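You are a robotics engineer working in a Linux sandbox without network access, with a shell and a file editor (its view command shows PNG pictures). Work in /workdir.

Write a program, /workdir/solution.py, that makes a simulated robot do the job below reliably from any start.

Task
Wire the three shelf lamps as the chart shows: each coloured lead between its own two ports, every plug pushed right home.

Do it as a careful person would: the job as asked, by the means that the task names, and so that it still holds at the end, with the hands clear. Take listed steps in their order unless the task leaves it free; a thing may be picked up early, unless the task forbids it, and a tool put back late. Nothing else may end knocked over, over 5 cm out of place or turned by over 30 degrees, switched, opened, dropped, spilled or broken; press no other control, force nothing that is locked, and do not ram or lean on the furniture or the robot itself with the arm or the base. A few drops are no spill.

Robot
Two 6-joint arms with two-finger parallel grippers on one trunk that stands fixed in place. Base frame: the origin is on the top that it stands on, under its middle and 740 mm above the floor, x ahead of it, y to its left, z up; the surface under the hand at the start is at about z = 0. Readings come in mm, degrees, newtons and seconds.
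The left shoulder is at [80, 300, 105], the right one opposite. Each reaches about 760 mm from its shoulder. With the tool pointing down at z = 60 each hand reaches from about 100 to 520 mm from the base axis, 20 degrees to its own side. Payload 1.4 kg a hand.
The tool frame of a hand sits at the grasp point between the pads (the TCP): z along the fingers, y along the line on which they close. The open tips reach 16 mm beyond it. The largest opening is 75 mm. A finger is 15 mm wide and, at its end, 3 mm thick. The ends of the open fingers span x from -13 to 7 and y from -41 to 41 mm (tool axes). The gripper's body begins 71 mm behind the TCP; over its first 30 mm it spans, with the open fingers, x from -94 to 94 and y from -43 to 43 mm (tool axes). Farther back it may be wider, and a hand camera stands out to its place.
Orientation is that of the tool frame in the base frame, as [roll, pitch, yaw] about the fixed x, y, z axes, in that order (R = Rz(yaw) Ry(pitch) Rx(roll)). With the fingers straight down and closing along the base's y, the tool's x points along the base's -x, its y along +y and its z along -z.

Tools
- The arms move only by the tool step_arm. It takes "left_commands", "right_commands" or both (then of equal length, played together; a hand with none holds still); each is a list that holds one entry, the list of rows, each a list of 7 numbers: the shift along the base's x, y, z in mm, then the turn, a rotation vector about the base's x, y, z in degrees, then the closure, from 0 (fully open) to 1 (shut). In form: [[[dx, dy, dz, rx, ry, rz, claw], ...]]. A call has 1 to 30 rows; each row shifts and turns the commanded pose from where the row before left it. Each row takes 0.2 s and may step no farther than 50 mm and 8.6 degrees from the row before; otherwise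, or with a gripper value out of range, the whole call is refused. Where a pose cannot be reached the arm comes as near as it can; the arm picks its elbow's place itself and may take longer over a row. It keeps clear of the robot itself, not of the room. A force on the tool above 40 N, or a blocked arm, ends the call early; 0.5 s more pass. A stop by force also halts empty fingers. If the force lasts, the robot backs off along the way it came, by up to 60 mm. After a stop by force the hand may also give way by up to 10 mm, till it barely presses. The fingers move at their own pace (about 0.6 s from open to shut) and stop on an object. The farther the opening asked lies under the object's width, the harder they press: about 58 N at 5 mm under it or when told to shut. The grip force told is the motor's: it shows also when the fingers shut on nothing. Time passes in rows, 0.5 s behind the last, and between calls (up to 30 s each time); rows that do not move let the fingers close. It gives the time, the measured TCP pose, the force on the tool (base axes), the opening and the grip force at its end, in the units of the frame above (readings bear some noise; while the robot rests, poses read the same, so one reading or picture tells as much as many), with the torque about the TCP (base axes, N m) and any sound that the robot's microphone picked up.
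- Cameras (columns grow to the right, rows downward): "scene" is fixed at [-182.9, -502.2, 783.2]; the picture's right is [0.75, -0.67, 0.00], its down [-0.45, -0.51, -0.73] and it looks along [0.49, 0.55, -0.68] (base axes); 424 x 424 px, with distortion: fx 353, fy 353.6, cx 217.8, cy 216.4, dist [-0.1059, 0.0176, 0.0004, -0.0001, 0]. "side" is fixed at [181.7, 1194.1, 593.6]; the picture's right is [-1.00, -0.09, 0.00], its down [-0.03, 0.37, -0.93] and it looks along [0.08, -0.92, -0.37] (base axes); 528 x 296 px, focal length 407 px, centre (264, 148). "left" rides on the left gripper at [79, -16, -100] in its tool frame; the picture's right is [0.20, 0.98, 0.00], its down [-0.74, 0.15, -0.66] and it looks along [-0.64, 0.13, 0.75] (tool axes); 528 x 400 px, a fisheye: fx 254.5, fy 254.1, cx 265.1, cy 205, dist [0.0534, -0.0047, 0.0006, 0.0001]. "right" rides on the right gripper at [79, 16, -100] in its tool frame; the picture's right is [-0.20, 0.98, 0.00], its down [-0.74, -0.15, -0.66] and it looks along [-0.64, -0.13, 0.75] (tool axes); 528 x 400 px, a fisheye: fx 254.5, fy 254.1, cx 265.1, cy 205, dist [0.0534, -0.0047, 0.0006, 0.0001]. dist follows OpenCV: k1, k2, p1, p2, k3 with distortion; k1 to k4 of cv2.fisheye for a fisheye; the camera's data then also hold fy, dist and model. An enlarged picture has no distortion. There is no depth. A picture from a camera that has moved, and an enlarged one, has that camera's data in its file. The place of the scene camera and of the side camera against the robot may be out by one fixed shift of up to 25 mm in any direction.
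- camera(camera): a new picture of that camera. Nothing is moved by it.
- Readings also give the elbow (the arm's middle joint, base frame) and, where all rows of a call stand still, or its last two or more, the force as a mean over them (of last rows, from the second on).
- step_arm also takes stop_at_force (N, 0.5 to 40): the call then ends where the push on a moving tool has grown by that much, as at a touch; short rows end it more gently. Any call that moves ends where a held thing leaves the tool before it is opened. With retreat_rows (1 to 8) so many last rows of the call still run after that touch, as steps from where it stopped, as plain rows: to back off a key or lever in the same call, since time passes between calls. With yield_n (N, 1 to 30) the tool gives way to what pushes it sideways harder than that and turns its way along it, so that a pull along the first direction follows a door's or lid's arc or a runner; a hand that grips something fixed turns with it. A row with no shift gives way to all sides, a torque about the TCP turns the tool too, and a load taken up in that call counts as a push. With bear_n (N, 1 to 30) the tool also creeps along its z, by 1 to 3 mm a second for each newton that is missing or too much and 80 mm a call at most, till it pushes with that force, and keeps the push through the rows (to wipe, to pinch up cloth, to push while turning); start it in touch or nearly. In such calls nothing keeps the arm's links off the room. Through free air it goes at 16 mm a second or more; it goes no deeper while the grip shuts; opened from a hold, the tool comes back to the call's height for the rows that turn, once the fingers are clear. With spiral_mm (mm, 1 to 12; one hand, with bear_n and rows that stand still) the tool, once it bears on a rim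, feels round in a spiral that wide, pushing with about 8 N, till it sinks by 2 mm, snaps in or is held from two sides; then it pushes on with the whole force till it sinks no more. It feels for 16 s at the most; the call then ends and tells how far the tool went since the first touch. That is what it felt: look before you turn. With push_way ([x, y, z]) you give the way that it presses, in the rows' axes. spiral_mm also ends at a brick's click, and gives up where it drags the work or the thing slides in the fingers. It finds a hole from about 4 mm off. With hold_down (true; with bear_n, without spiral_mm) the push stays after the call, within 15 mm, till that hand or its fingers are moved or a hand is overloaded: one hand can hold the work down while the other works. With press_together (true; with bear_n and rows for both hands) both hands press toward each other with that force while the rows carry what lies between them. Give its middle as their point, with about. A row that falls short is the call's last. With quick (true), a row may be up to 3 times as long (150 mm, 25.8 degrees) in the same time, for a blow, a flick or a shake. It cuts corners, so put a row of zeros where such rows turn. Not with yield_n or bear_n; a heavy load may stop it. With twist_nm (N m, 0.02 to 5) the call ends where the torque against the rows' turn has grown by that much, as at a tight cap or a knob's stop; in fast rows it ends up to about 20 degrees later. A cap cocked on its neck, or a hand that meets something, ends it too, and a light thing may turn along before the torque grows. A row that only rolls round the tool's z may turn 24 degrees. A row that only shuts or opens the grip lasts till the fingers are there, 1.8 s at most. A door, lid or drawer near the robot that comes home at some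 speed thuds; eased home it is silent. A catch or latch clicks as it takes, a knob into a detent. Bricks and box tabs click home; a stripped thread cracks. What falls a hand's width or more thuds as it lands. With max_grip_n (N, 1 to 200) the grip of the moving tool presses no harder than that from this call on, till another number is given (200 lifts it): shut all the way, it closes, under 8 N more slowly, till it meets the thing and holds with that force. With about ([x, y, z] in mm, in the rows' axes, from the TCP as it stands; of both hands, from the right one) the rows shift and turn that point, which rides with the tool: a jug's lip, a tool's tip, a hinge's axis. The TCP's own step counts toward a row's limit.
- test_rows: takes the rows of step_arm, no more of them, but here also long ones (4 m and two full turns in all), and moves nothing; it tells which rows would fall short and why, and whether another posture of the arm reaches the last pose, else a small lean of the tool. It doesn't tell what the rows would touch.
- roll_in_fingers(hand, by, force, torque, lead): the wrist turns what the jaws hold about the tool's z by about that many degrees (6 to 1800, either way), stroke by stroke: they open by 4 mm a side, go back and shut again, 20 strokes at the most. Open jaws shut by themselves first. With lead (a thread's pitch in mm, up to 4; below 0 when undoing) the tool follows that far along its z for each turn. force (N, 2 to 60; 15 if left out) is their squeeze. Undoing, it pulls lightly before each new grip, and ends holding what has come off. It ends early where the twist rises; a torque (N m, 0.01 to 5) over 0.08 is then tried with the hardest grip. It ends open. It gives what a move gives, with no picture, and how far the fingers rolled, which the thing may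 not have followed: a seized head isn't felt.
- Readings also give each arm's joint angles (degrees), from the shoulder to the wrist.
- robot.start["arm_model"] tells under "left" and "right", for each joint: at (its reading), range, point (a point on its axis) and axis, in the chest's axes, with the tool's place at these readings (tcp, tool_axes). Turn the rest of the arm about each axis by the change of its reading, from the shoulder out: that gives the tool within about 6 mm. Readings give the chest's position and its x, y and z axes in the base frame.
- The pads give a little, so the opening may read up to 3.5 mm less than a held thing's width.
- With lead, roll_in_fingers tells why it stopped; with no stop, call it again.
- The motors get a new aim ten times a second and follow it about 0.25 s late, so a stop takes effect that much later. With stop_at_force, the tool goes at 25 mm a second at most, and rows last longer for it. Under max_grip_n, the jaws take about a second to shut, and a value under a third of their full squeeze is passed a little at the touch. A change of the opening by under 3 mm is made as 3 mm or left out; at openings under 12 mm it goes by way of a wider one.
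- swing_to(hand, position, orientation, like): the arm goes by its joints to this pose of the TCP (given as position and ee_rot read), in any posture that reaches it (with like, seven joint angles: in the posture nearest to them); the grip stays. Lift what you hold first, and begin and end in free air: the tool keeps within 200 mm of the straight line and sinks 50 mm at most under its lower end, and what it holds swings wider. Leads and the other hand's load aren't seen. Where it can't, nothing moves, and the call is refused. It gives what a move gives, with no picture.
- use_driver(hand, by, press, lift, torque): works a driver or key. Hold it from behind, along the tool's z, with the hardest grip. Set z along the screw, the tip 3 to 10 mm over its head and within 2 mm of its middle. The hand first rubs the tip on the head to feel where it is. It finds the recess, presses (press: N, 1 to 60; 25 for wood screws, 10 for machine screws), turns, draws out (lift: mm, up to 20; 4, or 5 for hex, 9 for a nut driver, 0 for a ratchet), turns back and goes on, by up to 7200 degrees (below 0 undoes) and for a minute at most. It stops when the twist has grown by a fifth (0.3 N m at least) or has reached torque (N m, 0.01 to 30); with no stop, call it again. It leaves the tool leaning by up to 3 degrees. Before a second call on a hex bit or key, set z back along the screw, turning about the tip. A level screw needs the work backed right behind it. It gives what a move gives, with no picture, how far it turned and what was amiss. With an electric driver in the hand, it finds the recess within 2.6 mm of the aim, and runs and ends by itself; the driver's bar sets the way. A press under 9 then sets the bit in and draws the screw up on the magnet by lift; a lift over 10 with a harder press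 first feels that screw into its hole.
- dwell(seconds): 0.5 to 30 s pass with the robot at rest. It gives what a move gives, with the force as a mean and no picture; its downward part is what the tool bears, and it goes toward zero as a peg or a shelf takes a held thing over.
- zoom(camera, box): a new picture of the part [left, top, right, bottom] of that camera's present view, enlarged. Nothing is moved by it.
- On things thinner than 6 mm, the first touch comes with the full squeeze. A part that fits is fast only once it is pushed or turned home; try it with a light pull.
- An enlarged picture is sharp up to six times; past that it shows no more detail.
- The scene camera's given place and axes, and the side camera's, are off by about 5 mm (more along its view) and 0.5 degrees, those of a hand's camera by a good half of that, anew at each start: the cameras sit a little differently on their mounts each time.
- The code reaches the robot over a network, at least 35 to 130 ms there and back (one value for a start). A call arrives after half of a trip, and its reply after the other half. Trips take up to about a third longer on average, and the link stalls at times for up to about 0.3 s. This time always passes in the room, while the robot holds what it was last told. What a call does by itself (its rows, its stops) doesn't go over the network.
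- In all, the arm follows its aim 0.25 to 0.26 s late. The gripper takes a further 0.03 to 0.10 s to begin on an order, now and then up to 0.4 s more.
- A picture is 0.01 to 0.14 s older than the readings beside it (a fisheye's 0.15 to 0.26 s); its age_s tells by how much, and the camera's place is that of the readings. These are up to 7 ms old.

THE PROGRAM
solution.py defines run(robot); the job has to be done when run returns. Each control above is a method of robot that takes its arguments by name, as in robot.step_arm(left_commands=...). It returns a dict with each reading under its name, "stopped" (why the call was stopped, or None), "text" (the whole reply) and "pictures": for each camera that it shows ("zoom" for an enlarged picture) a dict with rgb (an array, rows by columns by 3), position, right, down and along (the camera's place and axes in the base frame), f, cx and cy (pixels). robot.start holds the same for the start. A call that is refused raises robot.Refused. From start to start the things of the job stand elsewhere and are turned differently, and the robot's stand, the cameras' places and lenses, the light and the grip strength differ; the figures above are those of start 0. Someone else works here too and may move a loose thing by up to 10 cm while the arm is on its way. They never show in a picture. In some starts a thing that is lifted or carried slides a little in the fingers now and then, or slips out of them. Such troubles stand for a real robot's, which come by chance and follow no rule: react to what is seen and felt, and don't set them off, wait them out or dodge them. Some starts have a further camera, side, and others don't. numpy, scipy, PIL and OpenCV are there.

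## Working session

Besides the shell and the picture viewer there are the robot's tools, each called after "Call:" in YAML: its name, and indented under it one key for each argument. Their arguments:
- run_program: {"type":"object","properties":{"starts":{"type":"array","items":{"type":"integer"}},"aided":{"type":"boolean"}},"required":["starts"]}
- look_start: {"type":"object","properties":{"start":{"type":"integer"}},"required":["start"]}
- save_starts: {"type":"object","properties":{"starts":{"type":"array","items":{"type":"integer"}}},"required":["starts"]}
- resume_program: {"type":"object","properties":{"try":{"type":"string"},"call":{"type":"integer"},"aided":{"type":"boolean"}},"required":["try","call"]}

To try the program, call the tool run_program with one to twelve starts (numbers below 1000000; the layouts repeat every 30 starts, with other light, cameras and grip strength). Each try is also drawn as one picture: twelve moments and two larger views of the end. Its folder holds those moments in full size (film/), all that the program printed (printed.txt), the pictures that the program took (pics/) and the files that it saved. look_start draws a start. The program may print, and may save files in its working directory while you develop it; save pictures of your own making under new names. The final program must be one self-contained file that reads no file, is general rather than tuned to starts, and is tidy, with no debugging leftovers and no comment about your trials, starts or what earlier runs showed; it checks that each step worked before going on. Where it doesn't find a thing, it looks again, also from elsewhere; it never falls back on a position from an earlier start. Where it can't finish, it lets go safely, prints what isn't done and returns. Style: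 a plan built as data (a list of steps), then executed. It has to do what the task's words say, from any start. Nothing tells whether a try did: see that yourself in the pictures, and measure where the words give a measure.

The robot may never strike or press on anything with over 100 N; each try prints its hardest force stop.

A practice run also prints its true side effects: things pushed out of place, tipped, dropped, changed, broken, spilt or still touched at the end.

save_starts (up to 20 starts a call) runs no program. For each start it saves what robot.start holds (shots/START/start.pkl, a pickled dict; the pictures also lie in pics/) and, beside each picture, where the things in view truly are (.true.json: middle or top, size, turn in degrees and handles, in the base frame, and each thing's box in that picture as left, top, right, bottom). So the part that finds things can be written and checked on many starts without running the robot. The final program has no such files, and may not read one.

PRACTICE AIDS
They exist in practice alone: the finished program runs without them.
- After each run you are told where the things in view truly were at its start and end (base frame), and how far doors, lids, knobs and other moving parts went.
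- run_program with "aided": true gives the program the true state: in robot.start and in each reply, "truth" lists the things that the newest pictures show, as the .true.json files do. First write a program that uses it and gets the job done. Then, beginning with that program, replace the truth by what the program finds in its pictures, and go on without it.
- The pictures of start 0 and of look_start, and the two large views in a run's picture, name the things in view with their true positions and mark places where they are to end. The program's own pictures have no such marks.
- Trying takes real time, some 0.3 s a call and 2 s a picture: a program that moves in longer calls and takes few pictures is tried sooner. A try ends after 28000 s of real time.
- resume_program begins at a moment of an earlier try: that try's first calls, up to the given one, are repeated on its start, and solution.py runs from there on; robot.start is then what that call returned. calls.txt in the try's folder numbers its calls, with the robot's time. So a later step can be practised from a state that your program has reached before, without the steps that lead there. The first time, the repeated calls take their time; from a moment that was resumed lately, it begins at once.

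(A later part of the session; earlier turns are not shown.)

```bash
cd /workdir; ls; wc -l src/*; cat dev/mk.sh; cat dev/ed.py; cat dev/dbg.py
```

```text
dev
pics
runs
shots
solution.py
src
src_v1
src_v2
src_v3
src_v4
src_v5
start0
  193 src/a_base.py
  128 src/b_board.py
   32 src/bb_chart.py
   56 src/c_hand.py
  366 src/d_plug.py
  247 src/e_arm.py
   78 src/f_room.py
  698 src/h_job.py
   50 src/i_plan.py
 1848 total
cd /workdir; cat $(LC_ALL=C ls src/*.py) > dev/all.py
grep -v '#dbg$' dev/all.py > dev/S.py
if [ "$1" = final ]; then cp dev/S.py solution.py; elif [ "$1" = dbg ]; then cat dev/all.py dev/dbg.py $2 > solution.py; fi
def sub(path, old, new, count=1):
    s=open(path).read()
    assert s.count(old)>=1, (path, old[:60])
    open(path,'w').write(s.replace(old,new,count))
def between(path, a, b, new):
    s=open(path).read(); i=s.index(a); j=s.index(b,i)
    open(path,'w').write(s[:i]+new+s[j:])
A,B,C,D,E,F,H,I=['/workdir/src/'+n+'.py' for n in 'a_base b_board c_hand d_plug e_arm f_room h_job i_plan'.split()]


import pickle, time as _time
np.set_printoptions(precision=1, suppress=True, linewidth=200)
_S = dict(n=0, t=0, calls=0, truth=None, log=open('log.txt', 'w'))
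def note(*a):
    print(f"{_S['t']:5.0f} c{_S['calls']}", *a, file=_S['log'], flush=True)
def keep(view, kind, arm, **more):
    _S['n'] += 1; name = f"{_S['n']:03d}{kind}"
    print(f"{_S['t']:5.0f} c{_S['calls']}", '    pic', name, file=_S['log'], flush=True)
    pickle.dump(dict(rgb=view.rgb.astype(np.uint8), f=view.focal[0], fy=view.focal[1], cx=view.centre[0] + .5, cy=view.centre[1] + .5,
                     model='fisheye' if view.fisheye is not None else None, dist=view.fisheye, frame=view.frame, hidden=view.hidden > .5,
                     mount=arm.mount, side=arm.side, gap=arm.opening, held=arm.held, joints=arm.joints, truth=_S['truth'], **more), open(name + '.pkl', 'wb'))
def trace(arm, L):
    _S['t'] = L['time']
    extra = [l for l in L['text'].split('\n') if not l.startswith(('right_', 'chest', 'left_', 'time', 'stops so far')) and 'joints allow' not in l]
    F = L[arm.side + '_contact_force']
    if extra or np.linalg.norm(F) > 14: note('    ~', arm.side[0], arm.tool()[:3, 3], 'F', F, extra or '')
def true_depth(port):
    t = _S['truth']
    if not t: return ''
    t = t['things'] if isinstance(t, dict) else t
    by = -_S['job'].arms[0].base()[1, 3]
    return [o['centre'][0] for o in t if 'plug' in o['name'] and o['centre'][2] > 25 and abs(o['centre'][1] - by - PORTS[port]) < 18]
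_init = Job.__init__
def _job_init(self, robot): _init(self, robot); _S['job'] = self
Job.__init__ = _job_init
class _Spy:
    def __init__(s, r): s.r = r; s.start = r.start; s.Refused = r.Refused
    def __getattr__(s, k):
        def f(**a):
            _S['calls'] += 1; L = getattr(s.r, k)(**a)
            if L.get('truth'): _S['truth'] = L['truth']
            return L
        return f
_run = run
def run(robot): _run(_Spy(robot))
TIME_LIMIT = 1300
_trace = trace
def trace(arm, L):
    _trace(arm, L)
    if L['time'] > 1450: note('CAP'); raise SystemExit
```

```bash
cd /workdir; cat src/h_job.py | head -520
```

```text
# ---------------------------------------------------------------- ways to take a plug

LEANS = (35, 41, 28, 47, 22)        # forward leans of the tool with which a plug can be put in
OPEN = 28.0
HOME = (0.3, 0.45, 0.6)             # how far a plug may seem to stand out in the mean of 1, 2, 3 pictures
# The forces of each press, how far it rocks the plug, and how deep that must have got for the next one.
PRESSES = (((11, 14, 17, 20, 22, 24), 0, -6.5), ((8, 15, 20, 22, *[25] * 14), 5, -2.5),
           ((8, 14, 20, 25, 28, 30, 32), 0, 0))
# The pads take a plug `along` behind its front face, with their ends `tips` over the table.
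# With a `side` they come down so far beside it, and rake it there from under the cables.
Pinch = namedtuple("Pinch", "along gap tips side", defaults=[2.5, 0])
# `swivel` is the hand's heading against the plug's; a `direct` grasp can put the plug into its port.
Grasp = namedtuple("Grasp", "arm pinch lean swivel direct", defaults=[0, False])
PINCHES = [Pinch(along, gap) for along in (16, 19, 13, 22, 10, 7) for gap in (OPEN, 20)]
RAKES = [Pinch(along, 18, side=sign * side) for along in (16, 20, 12) for side in range(8, 21, 4) for sign in (1, -1)]


def free_pinches(low, high):
    """The pinches that keep the fingers best off the cables around a plug, and the cost of the first."""
    x, y, costs = AROUND[..., 0], AROUND[..., 1], {}
    for pinch in PINCHES + RAKES:
        fingers = (np.abs(x + pinch.along + 1) < 9) & (np.abs(y - pinch.side) < pinch.gap / 2 + 4)
        effort = abs(pinch.along - 16) / 3 + 1.5 * (pinch.gap < OPEN) + 9 * bool(pinch.side) + abs(pinch.side) / 4
        costs[pinch] = effort + 0.5 * (low & fingers).sum() + 0.25 * (high & fingers).sum()
    least = min(costs.values())
    note("  pinch", min(costs, key=costs.get), round(least, 1), round(min(costs[p] for p in PINCHES), 1))  #dbg
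    return [pinch for pinch in sorted(costs, key=costs.get)[:6] if costs[pinch] < least + 6], least


def widest(pinch):
    return max(pinch.gap, 2 * abs(pinch.side) + 20)


def grasp_pose(frame, grasp):
    """The tool's pose that has the ends of its pads on a plug that lies in this frame."""
    tool = leaning((0, 0, 0), grasp.swivel, grasp.lean)
    corners = carry(tool, FINGER_OUTLINE[1:3])
    lowest = corners[corners[:, 2].argmin()]
    touch = lowest + turn(Z * grasp.swivel) @ X * np.sign(grasp.lean) * 2 if grasp.lean else corners.mean(0)
    return frame @ shifted(tool, [-grasp.pinch.along - touch[0], -touch[1], grasp.pinch.tips - AXIS_Z - lowest[2]])


# ---------------------------------------------------------------- the job

class Job:
    def __init__(self, robot):
        self.robot = robot
        self.arms = [Arm(robot, side) for side in ("left", "right")]
        self.active = None
        self.table = {}             # the table's tint in each camera
        self.wiring = {}            # port: the colour that the chart asks for
        self.seated = set()         # ports that have their plug
        self.checked = set()        # ports whose plug was seen to be home since a lead was last touched
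        self.sightings = []         # loose plugs
        self.last_seen = {}         # colour: where a loose plug was before it went out of sight
        self.carried = None         # the colour in the hand
        self.missed = []            # places where the fingers found no cable
        self.failures, self.pressed = Counter(), Counter()

    def ends(self, colour):
        """The two ports of a lead, the left one first."""
        return [port for port in PORTS if self.wiring[port] == colour]

    def open_ends(self, colour):
        return [port for port in self.ends(colour) if port not in self.seated]

    def anchors(self, colour):
        return [port_place(port) for port in self.ends(colour) if port in self.seated]

    def tied(self):
        return {self.wiring[port] for port in self.seated}

    # ---- moving about

    def go(self, arm, goal, gap=None, height=75):
        """Take an arm to a pose. Only one arm is out at a time."""
        if self.active not in (None, arm):
            self.park()
        self.active, arm.bias = arm, np.clip(arm.bias, -0.6, 0.6)
        try:
            arm.follow(route(arm, goal, self.seated, height), gap)
        except Short:
            arm.follow(route(arm, goal, self.seated, height), gap)

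    def park(self):
        arm = self.active
        if arm is not None:
            self.go(arm, arm.own_side((265, 330, 125), 0, 8), height=110)
        self.active = None

    def clear_at(self, arm, tool, gap, shifts, but=()):
        """Whether an arm can stand at a pose with each of these shifts, clear of the seated plugs but these."""
        return all(stance(arm, shifted(tool, by), gap, self.seated.difference(but)) is not None for by in shifts)

    def hover(self, arm, tool, gap):
        """Bring the fingers over a grasp, and take a picture from there."""
        above = shifted(tool, Z * 25)
        self.go(arm, above, gap, 85)
        if np.linalg.norm(arm.tool()[:3, 3] - above[:3, 3]) > 7:
            arm.settle(above, 4)
        self.observe(arm)

    def descend(self, arm, tool):
        if (arm.tool() - tool)[2, 3] > 19:
            arm.move(shifted(tool, Z * 18), 8)
        arm.move(shifted(tool, Z * 3), 6)
        with suppress(Short):
            arm.settle(tool)
        note("  down", arm.tool()[:3, 3] - tool[:3, 3])  #dbg
        if np.abs(arm.tool()[:3, 3] - tool[:3, 3]).max() > 6:
            raise Trouble("the fingers did not get down to the lead")

    def let_go(self, arm):
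        arm.held = self.carried = None
        arm.grip(OPEN - 4)
        tool = arm.tool()
        arm.move(shifted(tool, [-6 if tool[0, 3] > -60 else 0, 0, 40]), 15)

    def nearest_arms(self, *places):
        def stretch(arm):
            shoulder = carry(arm.base(), arm.chain.points[0])
            return max(distance(place, shoulder) for place in places) - 80 * (arm is self.active)
        return sorted(self.arms, key=stretch)

    def best_in_reach(self, choices, gap):
        """Go to the cheapest of these (cost, arm, pose) that can be reached. Gives the arm, or None."""
        for _, arm, tool in sorted(choices, key=lambda choice: choice[0]):
            if stance(arm, tool, gap, self.seated, 10, 6) is not None:
                self.go(arm, tool, gap, 100)
                return arm
        return None

    # ---- seeing

    def masked(self, view):
        """Leave the seated plugs out of a picture."""
        for port in self.seated:
            ends = port_place(port) - X * np.array([[3], [BODY + 6]])
            if ((ends - view.frame[:3, 3]) @ view.frame[:3, 2] > 20).all():
                a, b = np.clip(view.project(ends), -3000, 3000).astype(int).tolist()
                cv2.line(view.hidden, a, b, 1, max(1, int(15 * view.scale(ends).max())))
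        return view

    def observe(self, arm, spread=(4, 4, 4, 1, 1, 1), reaches=(8, 5, 3, 2)):
        """Take a picture, and put the arm's idea of its own place right by the board in it."""
        view = self.masked(arm.look())
        fix = fit_board(view, view.frame, [port for port in PORTS if port not in self.seated], reaches, spread)
        view.fixed = fix is not None and fix.share > 0.5
        note("  fix", fix and twist_of(inverse(view.frame) @ fix.frame), fix and round(fix.share, 2), fix and len(fix.ports))  #dbg
        if view.fixed:
            arm.learn(fix, arm.joints)
            view.frame = arm.tool() @ arm.mount
        keep(view, "w", arm)  #dbg
        return view

    def close_up(self, arm, place, width):
        view = arm.zoom(place, width)
        view.maps = colour_maps(view, self.table[arm.side])
        return view

    def scan(self, arm, spot=None, colour=None):
        """Note the loose plugs in a new picture from above. Gives the picture.

        If plugs of this colour are missing from it, they are looked for in an enlarged one of the spot.
        """
        view = self.observe(arm)
        self.table[arm.side] = table_tint(view)
        view.maps = colour_maps(view, self.table[arm.side])
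        view.plugs = find_plugs(view, COLOURS)
        if colour and sum(plug.colour == colour for plug in view.plugs) < len(self.open_ends(colour)):
            close = self.masked(self.close_up(arm, spot, 240))
            keep(close, "c", arm, colour=colour, table=self.table[arm.side])  #dbg
            view.plugs += [plug for plug in find_plugs(close, [colour])
                           if all(distance(plug.middle, other.middle) > 12 for other in view.plugs)]
        for old in list(self.sightings):
            around = carry(old.frame, [(20, 0, 0), (-55, 0, 0), (-13, 20, 0), (-13, -20, 0)])
            if any(plug.colour == old.colour and distance(plug.middle, old.middle) < 30 for plug in view.plugs):
                self.sightings.remove(old)
            elif view.shows(view.project(around)).all() and view.scale(old.middle) > 0.9:
                self.sightings.remove(old)
                self.last_seen[old.colour] = old.middle
        self.sightings = view.plugs + self.sightings
        note("  seen", *[f"{p.colour[:3]}{p.frame[:2, 3]}{heading_of(p.frame):.0f}/{p.score:.2f}" for p in view.plugs])  #dbg
        return view

    def loose(self, colour):
        """The likeliest sightings of this colour, no more than there can be."""
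        plugs = sorted((plug for plug in self.sightings if plug.colour == colour), key=lambda plug: plug.score < 0.75)
        return plugs[:len(self.open_ends(colour))]

    def look_down_on(self, spot, colour=None):
        """Bring a camera as steeply over a spot as it gets, and scan. Gives None if none gets there."""
        choices = []
        for rank, arm in enumerate(self.nearest_arms(spot)):
            out = spot - carry(arm.base(), arm.chain.points[0])
            for heading, (lean, beyond) in product((0, np.degrees(np.arctan2(out[1], out[0]))), (
                    (-14, 5), (-7, 15), (0, 28), (0, 55), (0, 90), (8, 100), (18, 150))):
                tool = leaning((0, 0, 100), heading, lean)
                place = spot - turn(Z * heading) @ X * beyond - (tool @ arm.mount)[:3, 3]
                tool = shifted(tool, [min(place[0], -35), place[1], 0])
                choices.append((distance((tool @ arm.mount)[:3, 3], spot) + 40 * rank + 0.3 * abs(heading), arm, tool))
        arm = self.best_in_reach(choices, 60)
        return arm and self.scan(arm, spot, colour)

    # ---- first steps

    def find_board(self, arm):
        """Learn where the board stands and how the camera sits on the hand."""
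        for place in (None, (350, 260, 130), (350, 130, 130), (330, 380, 150)):
            if place is not None:
                self.go(arm, arm.own_side(place, 0, 10), 75)
            view, joints = arm.look(4), arm.joints
            fix = search_board(view)
            note(arm.side, "board", fix and fix.frame[:3, 3], fix and round(fix.share, 2))  #dbg
            if fix is not None and fix.share > 0.6:
                arm.stand = shifted(arm.stand, (fix.frame - view.frame)[:3, 3] * [1, 1, 0])
                break
        else:
            raise Trouble(f"the {arm.side} camera does not find the board")
        fits = []
        for place in ((250, 300, 125), (250, 200, 140), (280, 400, 140)):
            self.go(arm, arm.own_side(place, 0, 0), 75)
            fits.append(fit_mount(View(self.robot.camera(camera=arm.side)["pictures"][arm.side]), camera_mount(arm.side)))
            note(arm.side, "mount", twist_of(inverse(camera_mount(arm.side)) @ fits[-1][0]), fits[-1][1])  #dbg
            if fits[-1][1] > 0.7:
                break
        arm.mount = max(fits, key=lambda fit: fit[1])[0]
        arm.learn(fix, joints)

    def survey(self, arm):
        """Learn the arm's own errors from views of the board, and look for the plugs on its side."""
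        fixed = 0
        for place, heading, lean in (((320, 240, 90), -20, 30), ((330, 110, 70), 25, 35),
                                     ((330, 200, 100), 0, 20), ((320, 300, 80), 0, 35)):
            if fixed < 2:
                self.go(arm, arm.own_side(place, heading, lean), 60)
                fixed += self.observe(arm, (8, 8, 8, 2, 2, 2), (14, 10, 6, 4, 3, 2)).fixed
        if fixed < 2:
            raise Trouble(f"the {arm.side} camera has lost the board")
        for place in ((270, 60, 125), (270, 310, 125)):
            self.go(arm, arm.own_side(place, 0, 3))
            self.scan(arm)
        note(arm.side, "errors", arm.errors)  #dbg

    def read_chart(self):
        readings = Counter()
        for place, heading, lean in (((360, 125, 190), -20, 80), ((370, 60, 180), -20, 85), ((380, 180, 190), -35, 85)):
            for arm in sorted(self.arms, key=lambda arm: arm is not self.active):
                self.go(arm, arm.own_side(place, heading, lean), 75)
                view = arm.zoom(CHART_FOOT + 150 * CHART_UP, 620)
                keep(view, "z", arm)  #dbg
                readings += chart_readings(view)
                note("  chart", [(" ".join(c[:3] for c in k), n) for k, n in readings.most_common(2)])  #dbg
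                for colours, count in readings.most_common(1):
                    if count >= 15 and count > 0.8 * readings.total():
                        self.wiring = dict(zip(PORTS, colours))
                        return
        raise Trouble("the chart could not be read")

    # ---- in which order

    def clash(self, first, later):
        """What speaks against wiring the first of these leads while the later one still lies loose.

        Its plugs should not lie among the other's cables, and its hoop should not come to lie on the
        other's plugs, nor round them, least of all if the two leads belong far apart.
        """
        ours, theirs = ([PORTS[port] for port in self.ends(colour)] for colour in (first, later))
        apart = ramp(max(ours[1] - theirs[0], theirs[1] - ours[0]), 30, 120)
        depths = np.array([hoop_depth(self.ends(first), plug.middle) for plug in self.loose(later)])
        stiff = np.array([bell(plug.middle[0], 70) for plug in self.loose(later)])
        cost = (bell(depths, 25) * (1.5 + 3 * stiff)).sum() + (0, 1 + 6 * apart, 0.3 + 3 * apart)[(depths > 0).sum()]
        for plug, other in product(self.loose(first), self.loose(later)):
            back, side, _ = carry(inverse(other.frame), plug.middle)
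            cost += 1.5 * (-230 < back < 0) * bell(side, 18)
        setbacks = [sum(self.failures[port] for port in self.ends(colour)) for colour in (first, later)]
        return cost + 1.5 * max(0, setbacks[0] - setbacks[1]) + 3 * (later in self.tied())

    def open_ports(self):
        """The ports that still want a plug, lead by lead. The plug that is ahead on a lead's way goes first."""
        wanted = [port for port in PORTS if port not in self.seated]
        colours = list(dict.fromkeys(self.wiring[port] for port in wanted))
        clashes = {pair: self.clash(*pair) for pair in permutations(colours, 2)}
        ports = []
        for colour in min(permutations(colours), key=lambda order: sum(clashes[pair] for pair in combinations(order, 2))):
            ends = self.open_ends(colour)
            leftward = sum(PORTS[port] - plug.middle[1] for port, plug in product(ends, self.loose(colour))) > 0
            ports += ends if leftward else ends[::-1]
        return ports

    # ---- taking a plug

    def inspect(self, plug):
        """Look at a plug from close above. Gives it as it lies now and the cables around it, or None."""
        view = self.look_down_on(plug.middle, plug.colour)
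        if view is None:
            return None
        near = [other for other in view.plugs if other.colour == plug.colour and distance(other.middle, plug.middle) < 30]
        plug = min(near, key=lambda other: distance(other.middle, plug.middle), default=plug)
        self.sightings = [other for other in self.sightings if other is not plug]
        close = self.close_up(self.active, carry(plug.frame, -X * 22), 140)
        frame, score = refind_plug(close, plug.frame, plug.colour)
        cables = cables_around(close, frame, plug.colour, self.tied())
        keep(close, "t", self.active, plug=frame, guess=plug.frame, colour=plug.colour, cables=cables, tied=self.tied(), table=self.table[self.active.side])  #dbg
        note("  top", frame[:2, 3], round(heading_of(frame)), round(score, 2), cables[0].sum(), cables[1].sum())  #dbg
        if score < 0.55:
            self.last_seen[plug.colour] = plug.middle
            return None
        self.sightings.insert(0, Plug(plug.colour, frame, score))
        return self.sightings[0], cables

    def locate(self, port):
        """A loose plug for this port, freshly seen from close above, and the cables around it.

        The left plug is kept for the left port, so that the lead gets no loop.
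        """
        colour, missed, found = self.wiring[port], [], None
        side = (1 if port == self.ends(colour)[0] else -1) * (1 if self.failures[port] % 4 < 3 else -1)
        grid = [np.array([x, y, 0.]) for x in (-120, -240) for y in range(-450, 451, 150)]
        for _ in range(len(grid) + 6):
            known = [plug for plug in self.loose(colour) if sum(distance(plug.middle, old) < 15 for old in missed) < 2]
            plug = max(known, key=lambda plug: side * plug.middle[1], default=None)
            if found and (plug is None or side * (plug.middle - found[0].middle)[1] < 20):
                return found
            if plug is not None:
                found = self.inspect(plug)
                missed.append(plug.middle)
            elif grid:
                grid.sort(key=lambda spot: distance(spot, self.last_seen.get(colour, port_place(port))))
                self.look_down_on(grid.pop(0), colour)
        raise Hidden(f"no loose {colour} plug was found")

    def fits(self, arm, held, port, room=2, margin=2, bend=0):
        """Whether this arm, with its elbow bent so far, can put a plug that it holds like this into the port."""
        stances = (stance(arm, seated_frame(port, depth) @ inverse(held), OPEN, self.seated, room, margin)
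                   for depth in (0, -30))
        return all(joints is not None and joints[2] > bend for joints in stances)

    def grasps(self, frame, pinches, port):
        """The ways to take a plug that lies like this, those that lead straight to the port first."""
        arms = self.nearest_arms(frame[:3, 3], port_place(port))
        bends = (90, 75, 45)[:2 + (self.failures[port] > 2)]
        direct = [(Grasp(arm, pinch, lean, 0, True), bend) for pinch in pinches[:4] for bend in bends
                  for leans in (LEANS[:3], LEANS[3:]) for arm in arms for lean in leans]
        others = [(Grasp(arm, pinch, lean, skew + about), 0) for skew in (0, 25, -25) for pinch in pinches
                  for arm in arms for lean in (20, 0, 35, -20, -35) for about in (0, 180)
                  if skew == 0 or pinch.gap == OPEN]
        for grasp, bend in direct + others:
            there = frame @ pose(Y * grasp.pinch.side)
            tool = grasp_pose(there, grasp)
            if self.clear_at(grasp.arm, tool, widest(grasp.pinch), (0 * Z, 70 * Z)) and (
                    not grasp.direct or self.fits(grasp.arm, inverse(tool) @ there, port, 4, 8, bend)):
                yield grasp

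    def pinch_plug(self, grasp, frame, colour):
        """Bring the open fingers down round a plug, shut them, and note how it sits there."""
        arm, tool = grasp.arm, grasp_pose(frame, grasp)
        for _ in range(2):
            self.descend(arm, tool)
            view = arm.zoom(middle_of(frame), 55)
            closer, share = fit_near_plug(view, frame, colour, (1.5, 3, 1, 0.01, 2.5, 5))
            keep(view, "g", arm, plug=closer, guess=frame, colour=colour)  #dbg
            note("  between", twist_of(inverse(frame) @ closer), round(share, 2))  #dbg
            frame = closer if share > 0.5 else frame
            tool = grasp_pose(frame, grasp)
            slid = (arm.tool() - tool)[:3, 3] @ frame[:3, 0]
            tilted = turn_of(tool[:3, :3].T @ arm.tool()[:3, :3])[1]
            if abs(slid) < 3.5 and abs(tilted) < 7 or share < 0.7 or not self.clear_at(
                    arm, tool, grasp.pinch.gap, [0 * Z], self.seated):
                break
        held = inverse(arm.tool()) @ frame
        along, across = unit(held[:3, 0] * [1, 0, 1]), np.sign(held[1, 1]) * Y
        arm.held = pose(held[:3, 3] * [1, 0, 1], np.column_stack([along, across, np.cross(along, across)]))
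        arm.grip(0)
        note("  shut", arm.opening)  #dbg
        if not 9 < arm.opening < 12.8:
            raise Trouble(f"the fingers did not shut on the {colour} plug alone")

    def rake(self, grasp, frame):
        """Open the fingers over a plug's back to push the cables off it, and draw it between them to this frame."""
        arm, pinch = grasp.arm, grasp.pinch
        for tips, gap in ((14.5, widest(pinch)), (7.5, 14)):
            self.descend(arm, grasp_pose(frame, grasp._replace(pinch=pinch._replace(tips=tips))))
            arm.grip(gap)
            keep(arm.zoom(middle_of(frame), 90), "b", arm)  #dbg
        arm.grip(pinch.gap)

    def take(self, plug, grasp):
        arm, frame, beside = grasp.arm, plug.frame, pose(Y * grasp.pinch.side)
        self.hover(arm, grasp_pose(frame @ beside, grasp), 0 if grasp.pinch.side else grasp.pinch.gap)
        view = self.close_up(arm, middle_of(frame), 70)
        seen, score = refind_plug(view, frame, plug.colour)
        keep(view, "v", arm, plug=seen, guess=frame, colour=plug.colour, table=self.table[arm.side])  #dbg
        note("  hover", twist_of(inverse(frame) @ seen), round(score, 2))  #dbg
        if score < (0.15 if grasp.pinch.side else 0.35):
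            raise Trouble(f"the {plug.colour} plug is no longer there")
        frame = (blend(frame, seen, 0.7) if score > 0.6 else frame) @ beside
        if grasp.pinch.side:
            self.rake(grasp, frame)
        self.pinch_plug(grasp, frame, plug.colour)
        self.carried = plug.colour
        self.sightings = [old for old in self.sightings
                          if old.colour != plug.colour or distance(old.middle, plug.middle) > 25]

    def lift_clear(self, arm, aside, anyway):
        """Lift the held plug, first drawing it aside from under the cables that lie over it."""
        down, back = arm.tool(), -(arm.tool() @ arm.held)[:3, 0] * [1, 1, 0]
        for last, shift in enumerate((aside, aside + 25 * back)):
            if shift.any():
                note("  draw out", shift)  #dbg
                with suppress(Short):
                    arm.move(shifted(down, shift + Z * 3), 8)
            low = shifted(down, (arm.tool() - down)[:3, 3] * [1, 1, 0] + Z * 3)
            arm.move(shifted(low, Z * 32), 12)
            view = self.masked(self.measure_hold(arm))
            if not cable_on_top(view, arm.tool() @ arm.held, self.carried, self.tied()) or anyway and last:
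                return
            note("  cable on top")  #dbg
            with suppress(Short):
                arm.move(low, 10)
        raise Trouble(f"another cable lies over the {self.carried} plug")

    def measure_hold(self, arm):
        """Put right how the plug sits in the fingers, where it may have slid. Gives the picture."""
        if arm.opening < 8:
            raise Trouble(f"the {self.carried} plug slipped out")
        guess = arm.tool() @ arm.held
        view = self.close_up(arm, middle_of(guess), 55)
        for slide in (0, -6, 6):
            frame, share = fit_near_plug(view, guess @ pose(X * slide), self.carried, (2, 0.5, 2, 0.01, 3, 1.2))
            view.fitted = share > (0.7 if slide else 0.55)
            if view.fitted:
                arm.held = inverse(arm.tool()) @ frame
                break
        keep(view, "h", arm, plug=arm.tool() @ arm.held, guess=guess, colour=self.carried, table=self.table[arm.side])  #dbg
        note("  hold", twist_of(inverse(guess) @ arm.tool() @ arm.held), round(share, 2), slide)  #dbg
        return view

    # ---- putting it down

    def lay_aside(self, grasp, port):
        """Lay the held plug on a free spot from which it can be taken straight to its port."""
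        arm, grasp = grasp.arm, grasp._replace(swivel=180 * round(grasp.swivel / 180))
        colour, goal, here = self.carried, port_place(port), (arm.tool() @ arm.held)[:3, 3]
        hoops = [self.ends(other) for other in self.tied() - {colour}]

        def cost(frame):
            middle = middle_of(frame)
            crowd = sum(bell(distance(middle, plug.middle), 35) for plug in self.sightings)
            crowd += sum(bell(hoop_depth(ends, middle), 25) for ends in hoops)
            return 0.3 * distance(middle, goal) + 0.3 * distance(middle, here) + abs(heading_of(frame)) + 150 * crowd

        frames = [lying((x, y), heading) for x in (-100, -130, -165, -200) for y in np.arange(-300, 301, 30) + goal[1]
                  for heading in range(-150, 181, 30)
                  if all(distance(np.array([x, y]), end) < 290 for end in self.anchors(colour))]
        choice = None
        for frame in sorted(frames, key=cost)[:500]:
            tool = shifted(grasp_pose(frame, grasp), Z * 2)
            joints = arm.joints_for(tool)
            if joints is not None and not arm.chain.cramped(joints) and all(
                    stance(arm, shifted(tool, Z * up), OPEN, self.seated, 6) is not None for up in (0, 70)):
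                direct = any(again.direct for again in islice(self.grasps(frame, PINCHES[:1], port), 1))
                choice = (frame, tool) if direct or choice is None else choice
                if direct:
                    break
        if choice is None:
            raise Trouble(f"there is no place for the {colour} plug")
        frame, tool = choice
        note("  lay", frame[:2, 3], round(heading_of(frame)))  #dbg
        self.go(arm, shifted(tool, Z * 20), height=85)
        arm.move(shifted(tool, Z * 2), 5)
        self.let_go(arm)
        self.sightings.insert(0, Plug(colour, frame, 1))

    def drag(self, colour, spot, tail=None):
        """Pull a plug that can't be taken out into the open by its own cable. Gives whether there was a way."""
        for behind in (50, 110, 0):
            view = self.look_down_on(spot - behind * X)
            for frame, shift in pulls(view, colour, spot, tail, self.tied())[:80] if view else ():
                place = frame[:3, 3]
                if any(distance(place, old) < 20 for old in self.missed[-4:]) or any(
                        distance(place + shift, end) > max(distance(place, end) + 15, 340 - distance(place, spot))
                        for end in self.anchors(colour)):
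                    continue
                for arm, lean, swivel in product(self.nearest_arms(place), (0, 20), (0, 180)):
                    tool = grasp_pose(frame, Grasp(arm, Pinch(0, 20, 0.5), lean, swivel))
                    if self.clear_at(arm, tool, OPEN, (0 * Z, 70 * Z, shift, shift + 70 * Z)):
                        note("  drag", place[:2], round(heading_of(frame)), shift)  #dbg
                        self.pull_cable(arm, tool, shift)
                        self.last_seen[colour] = spot + shift
                        return True
        return False

    def pull_cable(self, arm, tool, shift):
        self.hover(arm, tool, 20)
        self.descend(arm, tool)
        arm.grip(0)
        note("  shut", arm.opening)  #dbg
        if arm.opening < 0.5:
            self.missed.append(tool[:3, 3])
            raise Trouble("the fingers missed the cable")
        with suppress(Short):
            arm.move(shifted(tool, shift + Z * 4), 8)
        self.let_go(arm)

    # ---- putting it in

    def line_up(self, arm, port, offset):
        """Run the plug's tip up to the hole until it gets there in line. Gives the joints and their lead."""
        goal = seated_frame(port, -BARREL - 3) @ pose(offset) @ inverse(arm.held)
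        end, start = (arm.joints_for(shifted(goal, -back * X), arm.joints) for back in (0, 12))
        if end is None or start is None:
            raise Trouble(f"the {arm.side} arm can't reach {port}")
        way = np.where(end >= start, 1.0, -1.0)
        start = end - way * np.maximum(np.abs(end - start), 0.7)
        lead = 0.8 * way * FRICTION
        for run_up in range(6):
            arm.play([start + lead - 1.6 * way * FRICTION] * 3 + list(np.linspace(start, end, 7) + lead))
```

```bash
cd /workdir; sed -n 520,700p src/h_job.py; cat src/i_plan.py
```

```text
            arm.play([start + lead - 1.6 * way * FRICTION] * 3 + list(np.linspace(start, end, 7) + lead))
            miss = carry(arm.tool() @ arm.held, X * BARREL) - port_place(port) - offset
            note("  line", miss)  #dbg
            if np.hypot(*miss[1:]) < 0.8 + 0.15 * run_up and abs(miss[0] + 3) < 2.5:
                break
            lead += (0.75 if run_up == 0 else 0.5) * np.clip(end - arm.joints, -2, 2)
        return end, lead

    def press(self, arm, home, lead, forces, rock=0):
        """Press the held plug in with these forces, rocking it by so many degrees, and ease off.

        Gives whether it snapped.
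        """
        slopes, text = arm.chain.slopes(home, carry(arm.held, X * BARREL / 2))[1], ""
        tilts = [turn(X * 45 * k) @ Y * rock * (1 < k < len(forces) - 1) for k in range(len(forces))]
        try:
            text += arm.play([home + lead + arm.strain(home, X * force)
                              + np.linalg.solve(slopes, np.r_[0, 0, 0, tilt @ arm.base()[:3, :3]])
                              for force, tilt in zip(forces, tilts)])
            arm.play([home + arm.strain(home, X * force) for force in (18, 12, 6, 2, 0)])
        except Stopped as stop:
            text += stop.text
        note("  pressed", (arm.tool() @ arm.held)[:3, 3], "snap" in text, rock, max(forces))  #dbg
        return "snap" in text

    def push_in(self, arm, port, offset):
        """One try at the hole. Gives whether the plug snapped home."""
        end, lead = self.line_up(arm, port, offset)
        home = arm.joints_for(seated_frame(port, -2) @ pose(offset) @ inverse(arm.held), end)
        if home is None:
            raise Trouble(f"the {arm.side} arm can't reach {port}")
        snapped = "snap" in arm.play(list(np.linspace(end, home, 8)[1:] + lead) + [
            home + lead / 2 + arm.strain(home, X * force) for force in np.linspace(1, 8, 6)])
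        miss = (arm.tool() @ arm.held)[:3, 3] - port_place(port)
        note("  touch", miss)  #dbg
        for forces, rock, entered in PRESSES if snapped or np.abs(miss[1:]).max() < 5 else ():
            snapped |= self.press(arm, home, lead / 2, forces, rock)
            if snapped or (arm.tool() @ arm.held)[0, 3] < entered:
                break
        return snapped

    def insert(self, arm, port):
        """Carry the held plug to its port, close along the board where the hoops are low, and put it in.

        Gives False if it has come to sit in the fingers so that it has to be taken anew.
        """
        tool = arm.tool()
        ahead = shifted(tool, [max(0, -80 - tool[0, 3]), 0, 90 - tool[2, 3]])
        if any(hoop_depth(self.ends(other), tool[:3, 3]) > -30 for other in self.tied() - {self.carried}):
            if stance(arm, ahead, OPEN, self.seated, 10) is not None:
                self.go(arm, ahead, height=90)
        front = seated_frame(port, -BARREL - 14)
        self.go(arm, front @ inverse(arm.held), height=90)
        for tries, offset in enumerate((0 * Z, 0 * Z, -2 * Z, 2 * Z, 2 * Y, -2 * Y)):
            arm.bias = np.zeros(6)
            arm.move(front @ inverse(arm.held), 6)
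            self.observe(arm)
            unsure = not self.measure_hold(arm).fitted
            if unsure and tries > 1 or not self.fits(arm, arm.held, port, 1):
                return False
            if self.push_in(arm, port, offset):
                self.seated.add(port)
                self.let_go(arm)
                return True
        raise Trouble(f"the {self.carried} plug did not go into {port}")

    def connect(self, port):
        """Put a plug of the chart's colour into this port. After a failure, it is first pulled into the open."""
        colour, setbacks, dragged = self.wiring[port], self.failures[port] % 3, False
        self.checked.clear()
        for _ in range(5):
            try:
                plug, cables = self.locate(port)
            except Hidden:
                if self.drag(colour, self.last_seen.get(colour, port_place(port) - 60 * X)):
                    continue
                raise
            pinches, cost = free_pinches(*cables)
            grasp = next(self.grasps(plug.frame, pinches, port), None)
            note("  grasp", grasp and (grasp.arm.side, grasp[1:]))  #dbg
            buried = cost > 30 or pinches[0].side != 0 and plug.frame[0, 3] > -60
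            wanted, setbacks = setbacks + (cost > 10) + (buried and not dragged) > 1, 0
            if (grasp is None or wanted) and self.drag(colour, plug.middle, plug.frame):
                dragged = True
                continue
            if grasp is None:
                break
            arm, tool = grasp.arm, grasp_pose(plug.frame @ pose(Y * grasp.pinch.side), grasp)
            aside = next((shift for shift in ways_out(plug.frame, cables, grasp.pinch.side)
                          if self.clear_at(arm, tool, grasp.pinch.gap, (shift, shift + 70 * Z))), 0 * Z)
            self.take(plug, grasp)
            self.lift_clear(arm, aside, anyway=self.failures[port] > 1)
            if grasp.direct and self.fits(arm, arm.held, port) and self.insert(arm, port):
                return
            self.lay_aside(grasp, port)
        raise Trouble(f"the {colour} plug could not be taken")

    # ---- checking

    def overlook(self, port, used):
        """Bring a camera high over a port, in line with the face of its box and away from the places used."""
        def serves(arm, tool):
            camera = tool @ arm.mount
            across, down, along = carry(inverse(camera), port_place(port))
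            return (-0.7 * along < down < -0.08 * along and abs(across) < 0.5 * along and abs(camera[0, 3]) < 8
                    and all(np.linalg.norm(camera[:3, 3] - place) > 50 for place in used))

        if self.active and self.active.tool()[2, 3] > 100 and serves(self.active, self.active.tool()):
            return self.active
        choices = []
        for arm, height, heading, lean, back in product(
                self.arms, (300, 260, 220, 180), (90, -90, 120, -120, 150, -150, 60, -60), (-35, -20, 0), (0, 60, 120)):
            tool = leaning((0, 0, 0), heading, lean)
            tool = shifted(tool, [0, PORTS[port] - back * np.sign(heading), height] - (tool @ arm.mount)[:3, 3])
            if serves(arm, tool):
                choices.append((abs(heading) - height - 50 * (arm is self.active), arm, tool))
        arm = self.best_in_reach(choices, 20)
        if arm is None:
            raise Trouble(f"no camera gets over {port}")
        self.observe(arm)
        return arm

    def check(self, port):
        """See that the plug is in this port and right home, and press it again if it stands out."""
        colour, readings, used = self.wiring[port], [], []
        for _ in HOME:
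            arm = self.overlook(port, used)
            view = self.close_up(arm, port_place(port) - 15 * X, 75)
            used.append(view.frame[:3, 3])
            keep(view, "s", arm, port=port, colour=colour, table=self.table[arm.side])  #dbg
            out = stand_out(view, port, colour)
            note("  check", port, out if out is None else round(out, 2), np.round(view.fit[1:], 2).tolist(), view.frame[:3, 3] - port_place(port), true_depth(port))  #dbg
            readings += [] if out is None else [out]
            if readings and np.mean(readings) < HOME[len(readings) - 1] + 0.4 * self.pressed[port]:
                return self.checked.add(port)
        if not readings:
            self.seated.discard(port)
            self.last_seen[colour] = port_place(port) - 80 * X
            raise Trouble(f"the {colour} plug has come out of {port}")
        self.pressed[port] += 1
        self.press_again(port, np.mean(readings))

    def press_again(self, port, out):
        frame, pinch = seated_frame(port, -out), Pinch(17, 24)
        for arm, lean in product(self.nearest_arms(frame[:3, 3]), LEANS):
            grasp = Grasp(arm, pinch, lean)
            tool = grasp_pose(frame, grasp)
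            if self.clear_at(arm, tool, pinch.gap, (X * out, Z * 45), [port]):
                self.checked.clear()
                self.hover(arm, tool, pinch.gap)
                self.pinch_plug(grasp, frame, self.wiring[port])
                home = arm.joints_for(shifted(arm.tool(), X * max(0, out - 2)), arm.joints)
                self.press(arm, arm.joints if home is None else home, 0, (2, 5, 8, 11, 14, 17, 20, 23, 26, 28, 29))
                return self.let_go(arm)
        raise Trouble(f"no hand gets to the plug in {port}")

    # ---- after trouble

    def recover(self):
        """Lay down what is carried, and lift the hand clear."""
        arm = self.active
        if arm is None:
            return
        try:
            if self.carried is not None:
                plug = arm.tool() @ arm.held
                self.last_seen[self.carried] = middle_of(plug)
                if arm.opening > 3 and plug[2, 3] > AXIS_Z + 8:
                    back = X * min(0, -90 - plug[0, 3])
                    arm.move(shifted(arm.tool(), back), 10)
                    self.last_seen[self.carried] += back
                    arm.move(shifted(arm.tool(), Z * max(AXIS_Z + 5 - plug[2, 3], 22 - arm.tool()[2, 3])), 8)
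        except Trouble as trouble:
            print(trouble)
        try:
            if arm.tool()[2, 3] < 70 or arm.gap < 10:
                self.let_go(arm)
        except Trouble as trouble:
            print(trouble)


# ---------------------------------------------------------------- the plan

TRIES, TIME_LIMIT = 8, 4000
Step = namedtuple("Step", "name subject action arguments")


def preparation(job):
    steps = []
    for arm in job.arms:
        steps += [Step(f"find the board with the {arm.side} hand", arm.side, job.find_board, [arm]),
                  Step(f"look over the {arm.side} side", arm.side, job.survey, [arm])]
    return steps + [Step("read the chart", "chart", job.read_chart, [])]


def wiring_plan(job):
    """The steps that are left: plugs to put in, then a look at every plug that has not had one since."""
    ports = [port for port in job.open_ports() if job.failures[port] < TRIES]
    steps = [Step(f"put a {job.wiring[port]} plug into {port}", port, job.connect, [port]) for port in ports]
    order = list(PORTS)[::1 if job.active is job.arms[0] else -1]
    return steps or [Step(f"check {port}", port, job.check, [port]) for port in order
                     if port in job.seated - job.checked and job.failures[port] < TRIES and job.pressed[port] < 4]


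def execute(job, steps):
    """Carry out steps until one fails. Gives whether all of them worked."""
    for step in steps:
        note("==", step.name)  #dbg
        try:
            step.action(*step.arguments)
        except Exception as trouble:
            if not isinstance(trouble, Trouble): import traceback; note("EXC", traceback.format_exc())  #dbg
            note("!!", trouble)  #dbg
            print(f"Could not {step.name}: {trouble}.")
            job.failures[step.subject] += 1
            job.recover()
            return False
    return True


def run(robot):
    job = Job(robot)
    if all(any(execute(job, [step]) for _ in range(3)) for step in preparation(job)):
        while (steps := wiring_plan(job)) and max(arm.time for arm in job.arms) < TIME_LIMIT:
            note("plan", *[step.subject for step in steps])  #dbg
            execute(job, steps)
    any(execute(job, [Step("take the hands away", "hands", job.park, [])]) for _ in range(3))
    left = [port for port in PORTS if port not in job.checked]
    print("Not done: " + ", ".join(left) + "." if left else "All ten plugs are in their ports and right home.")
```

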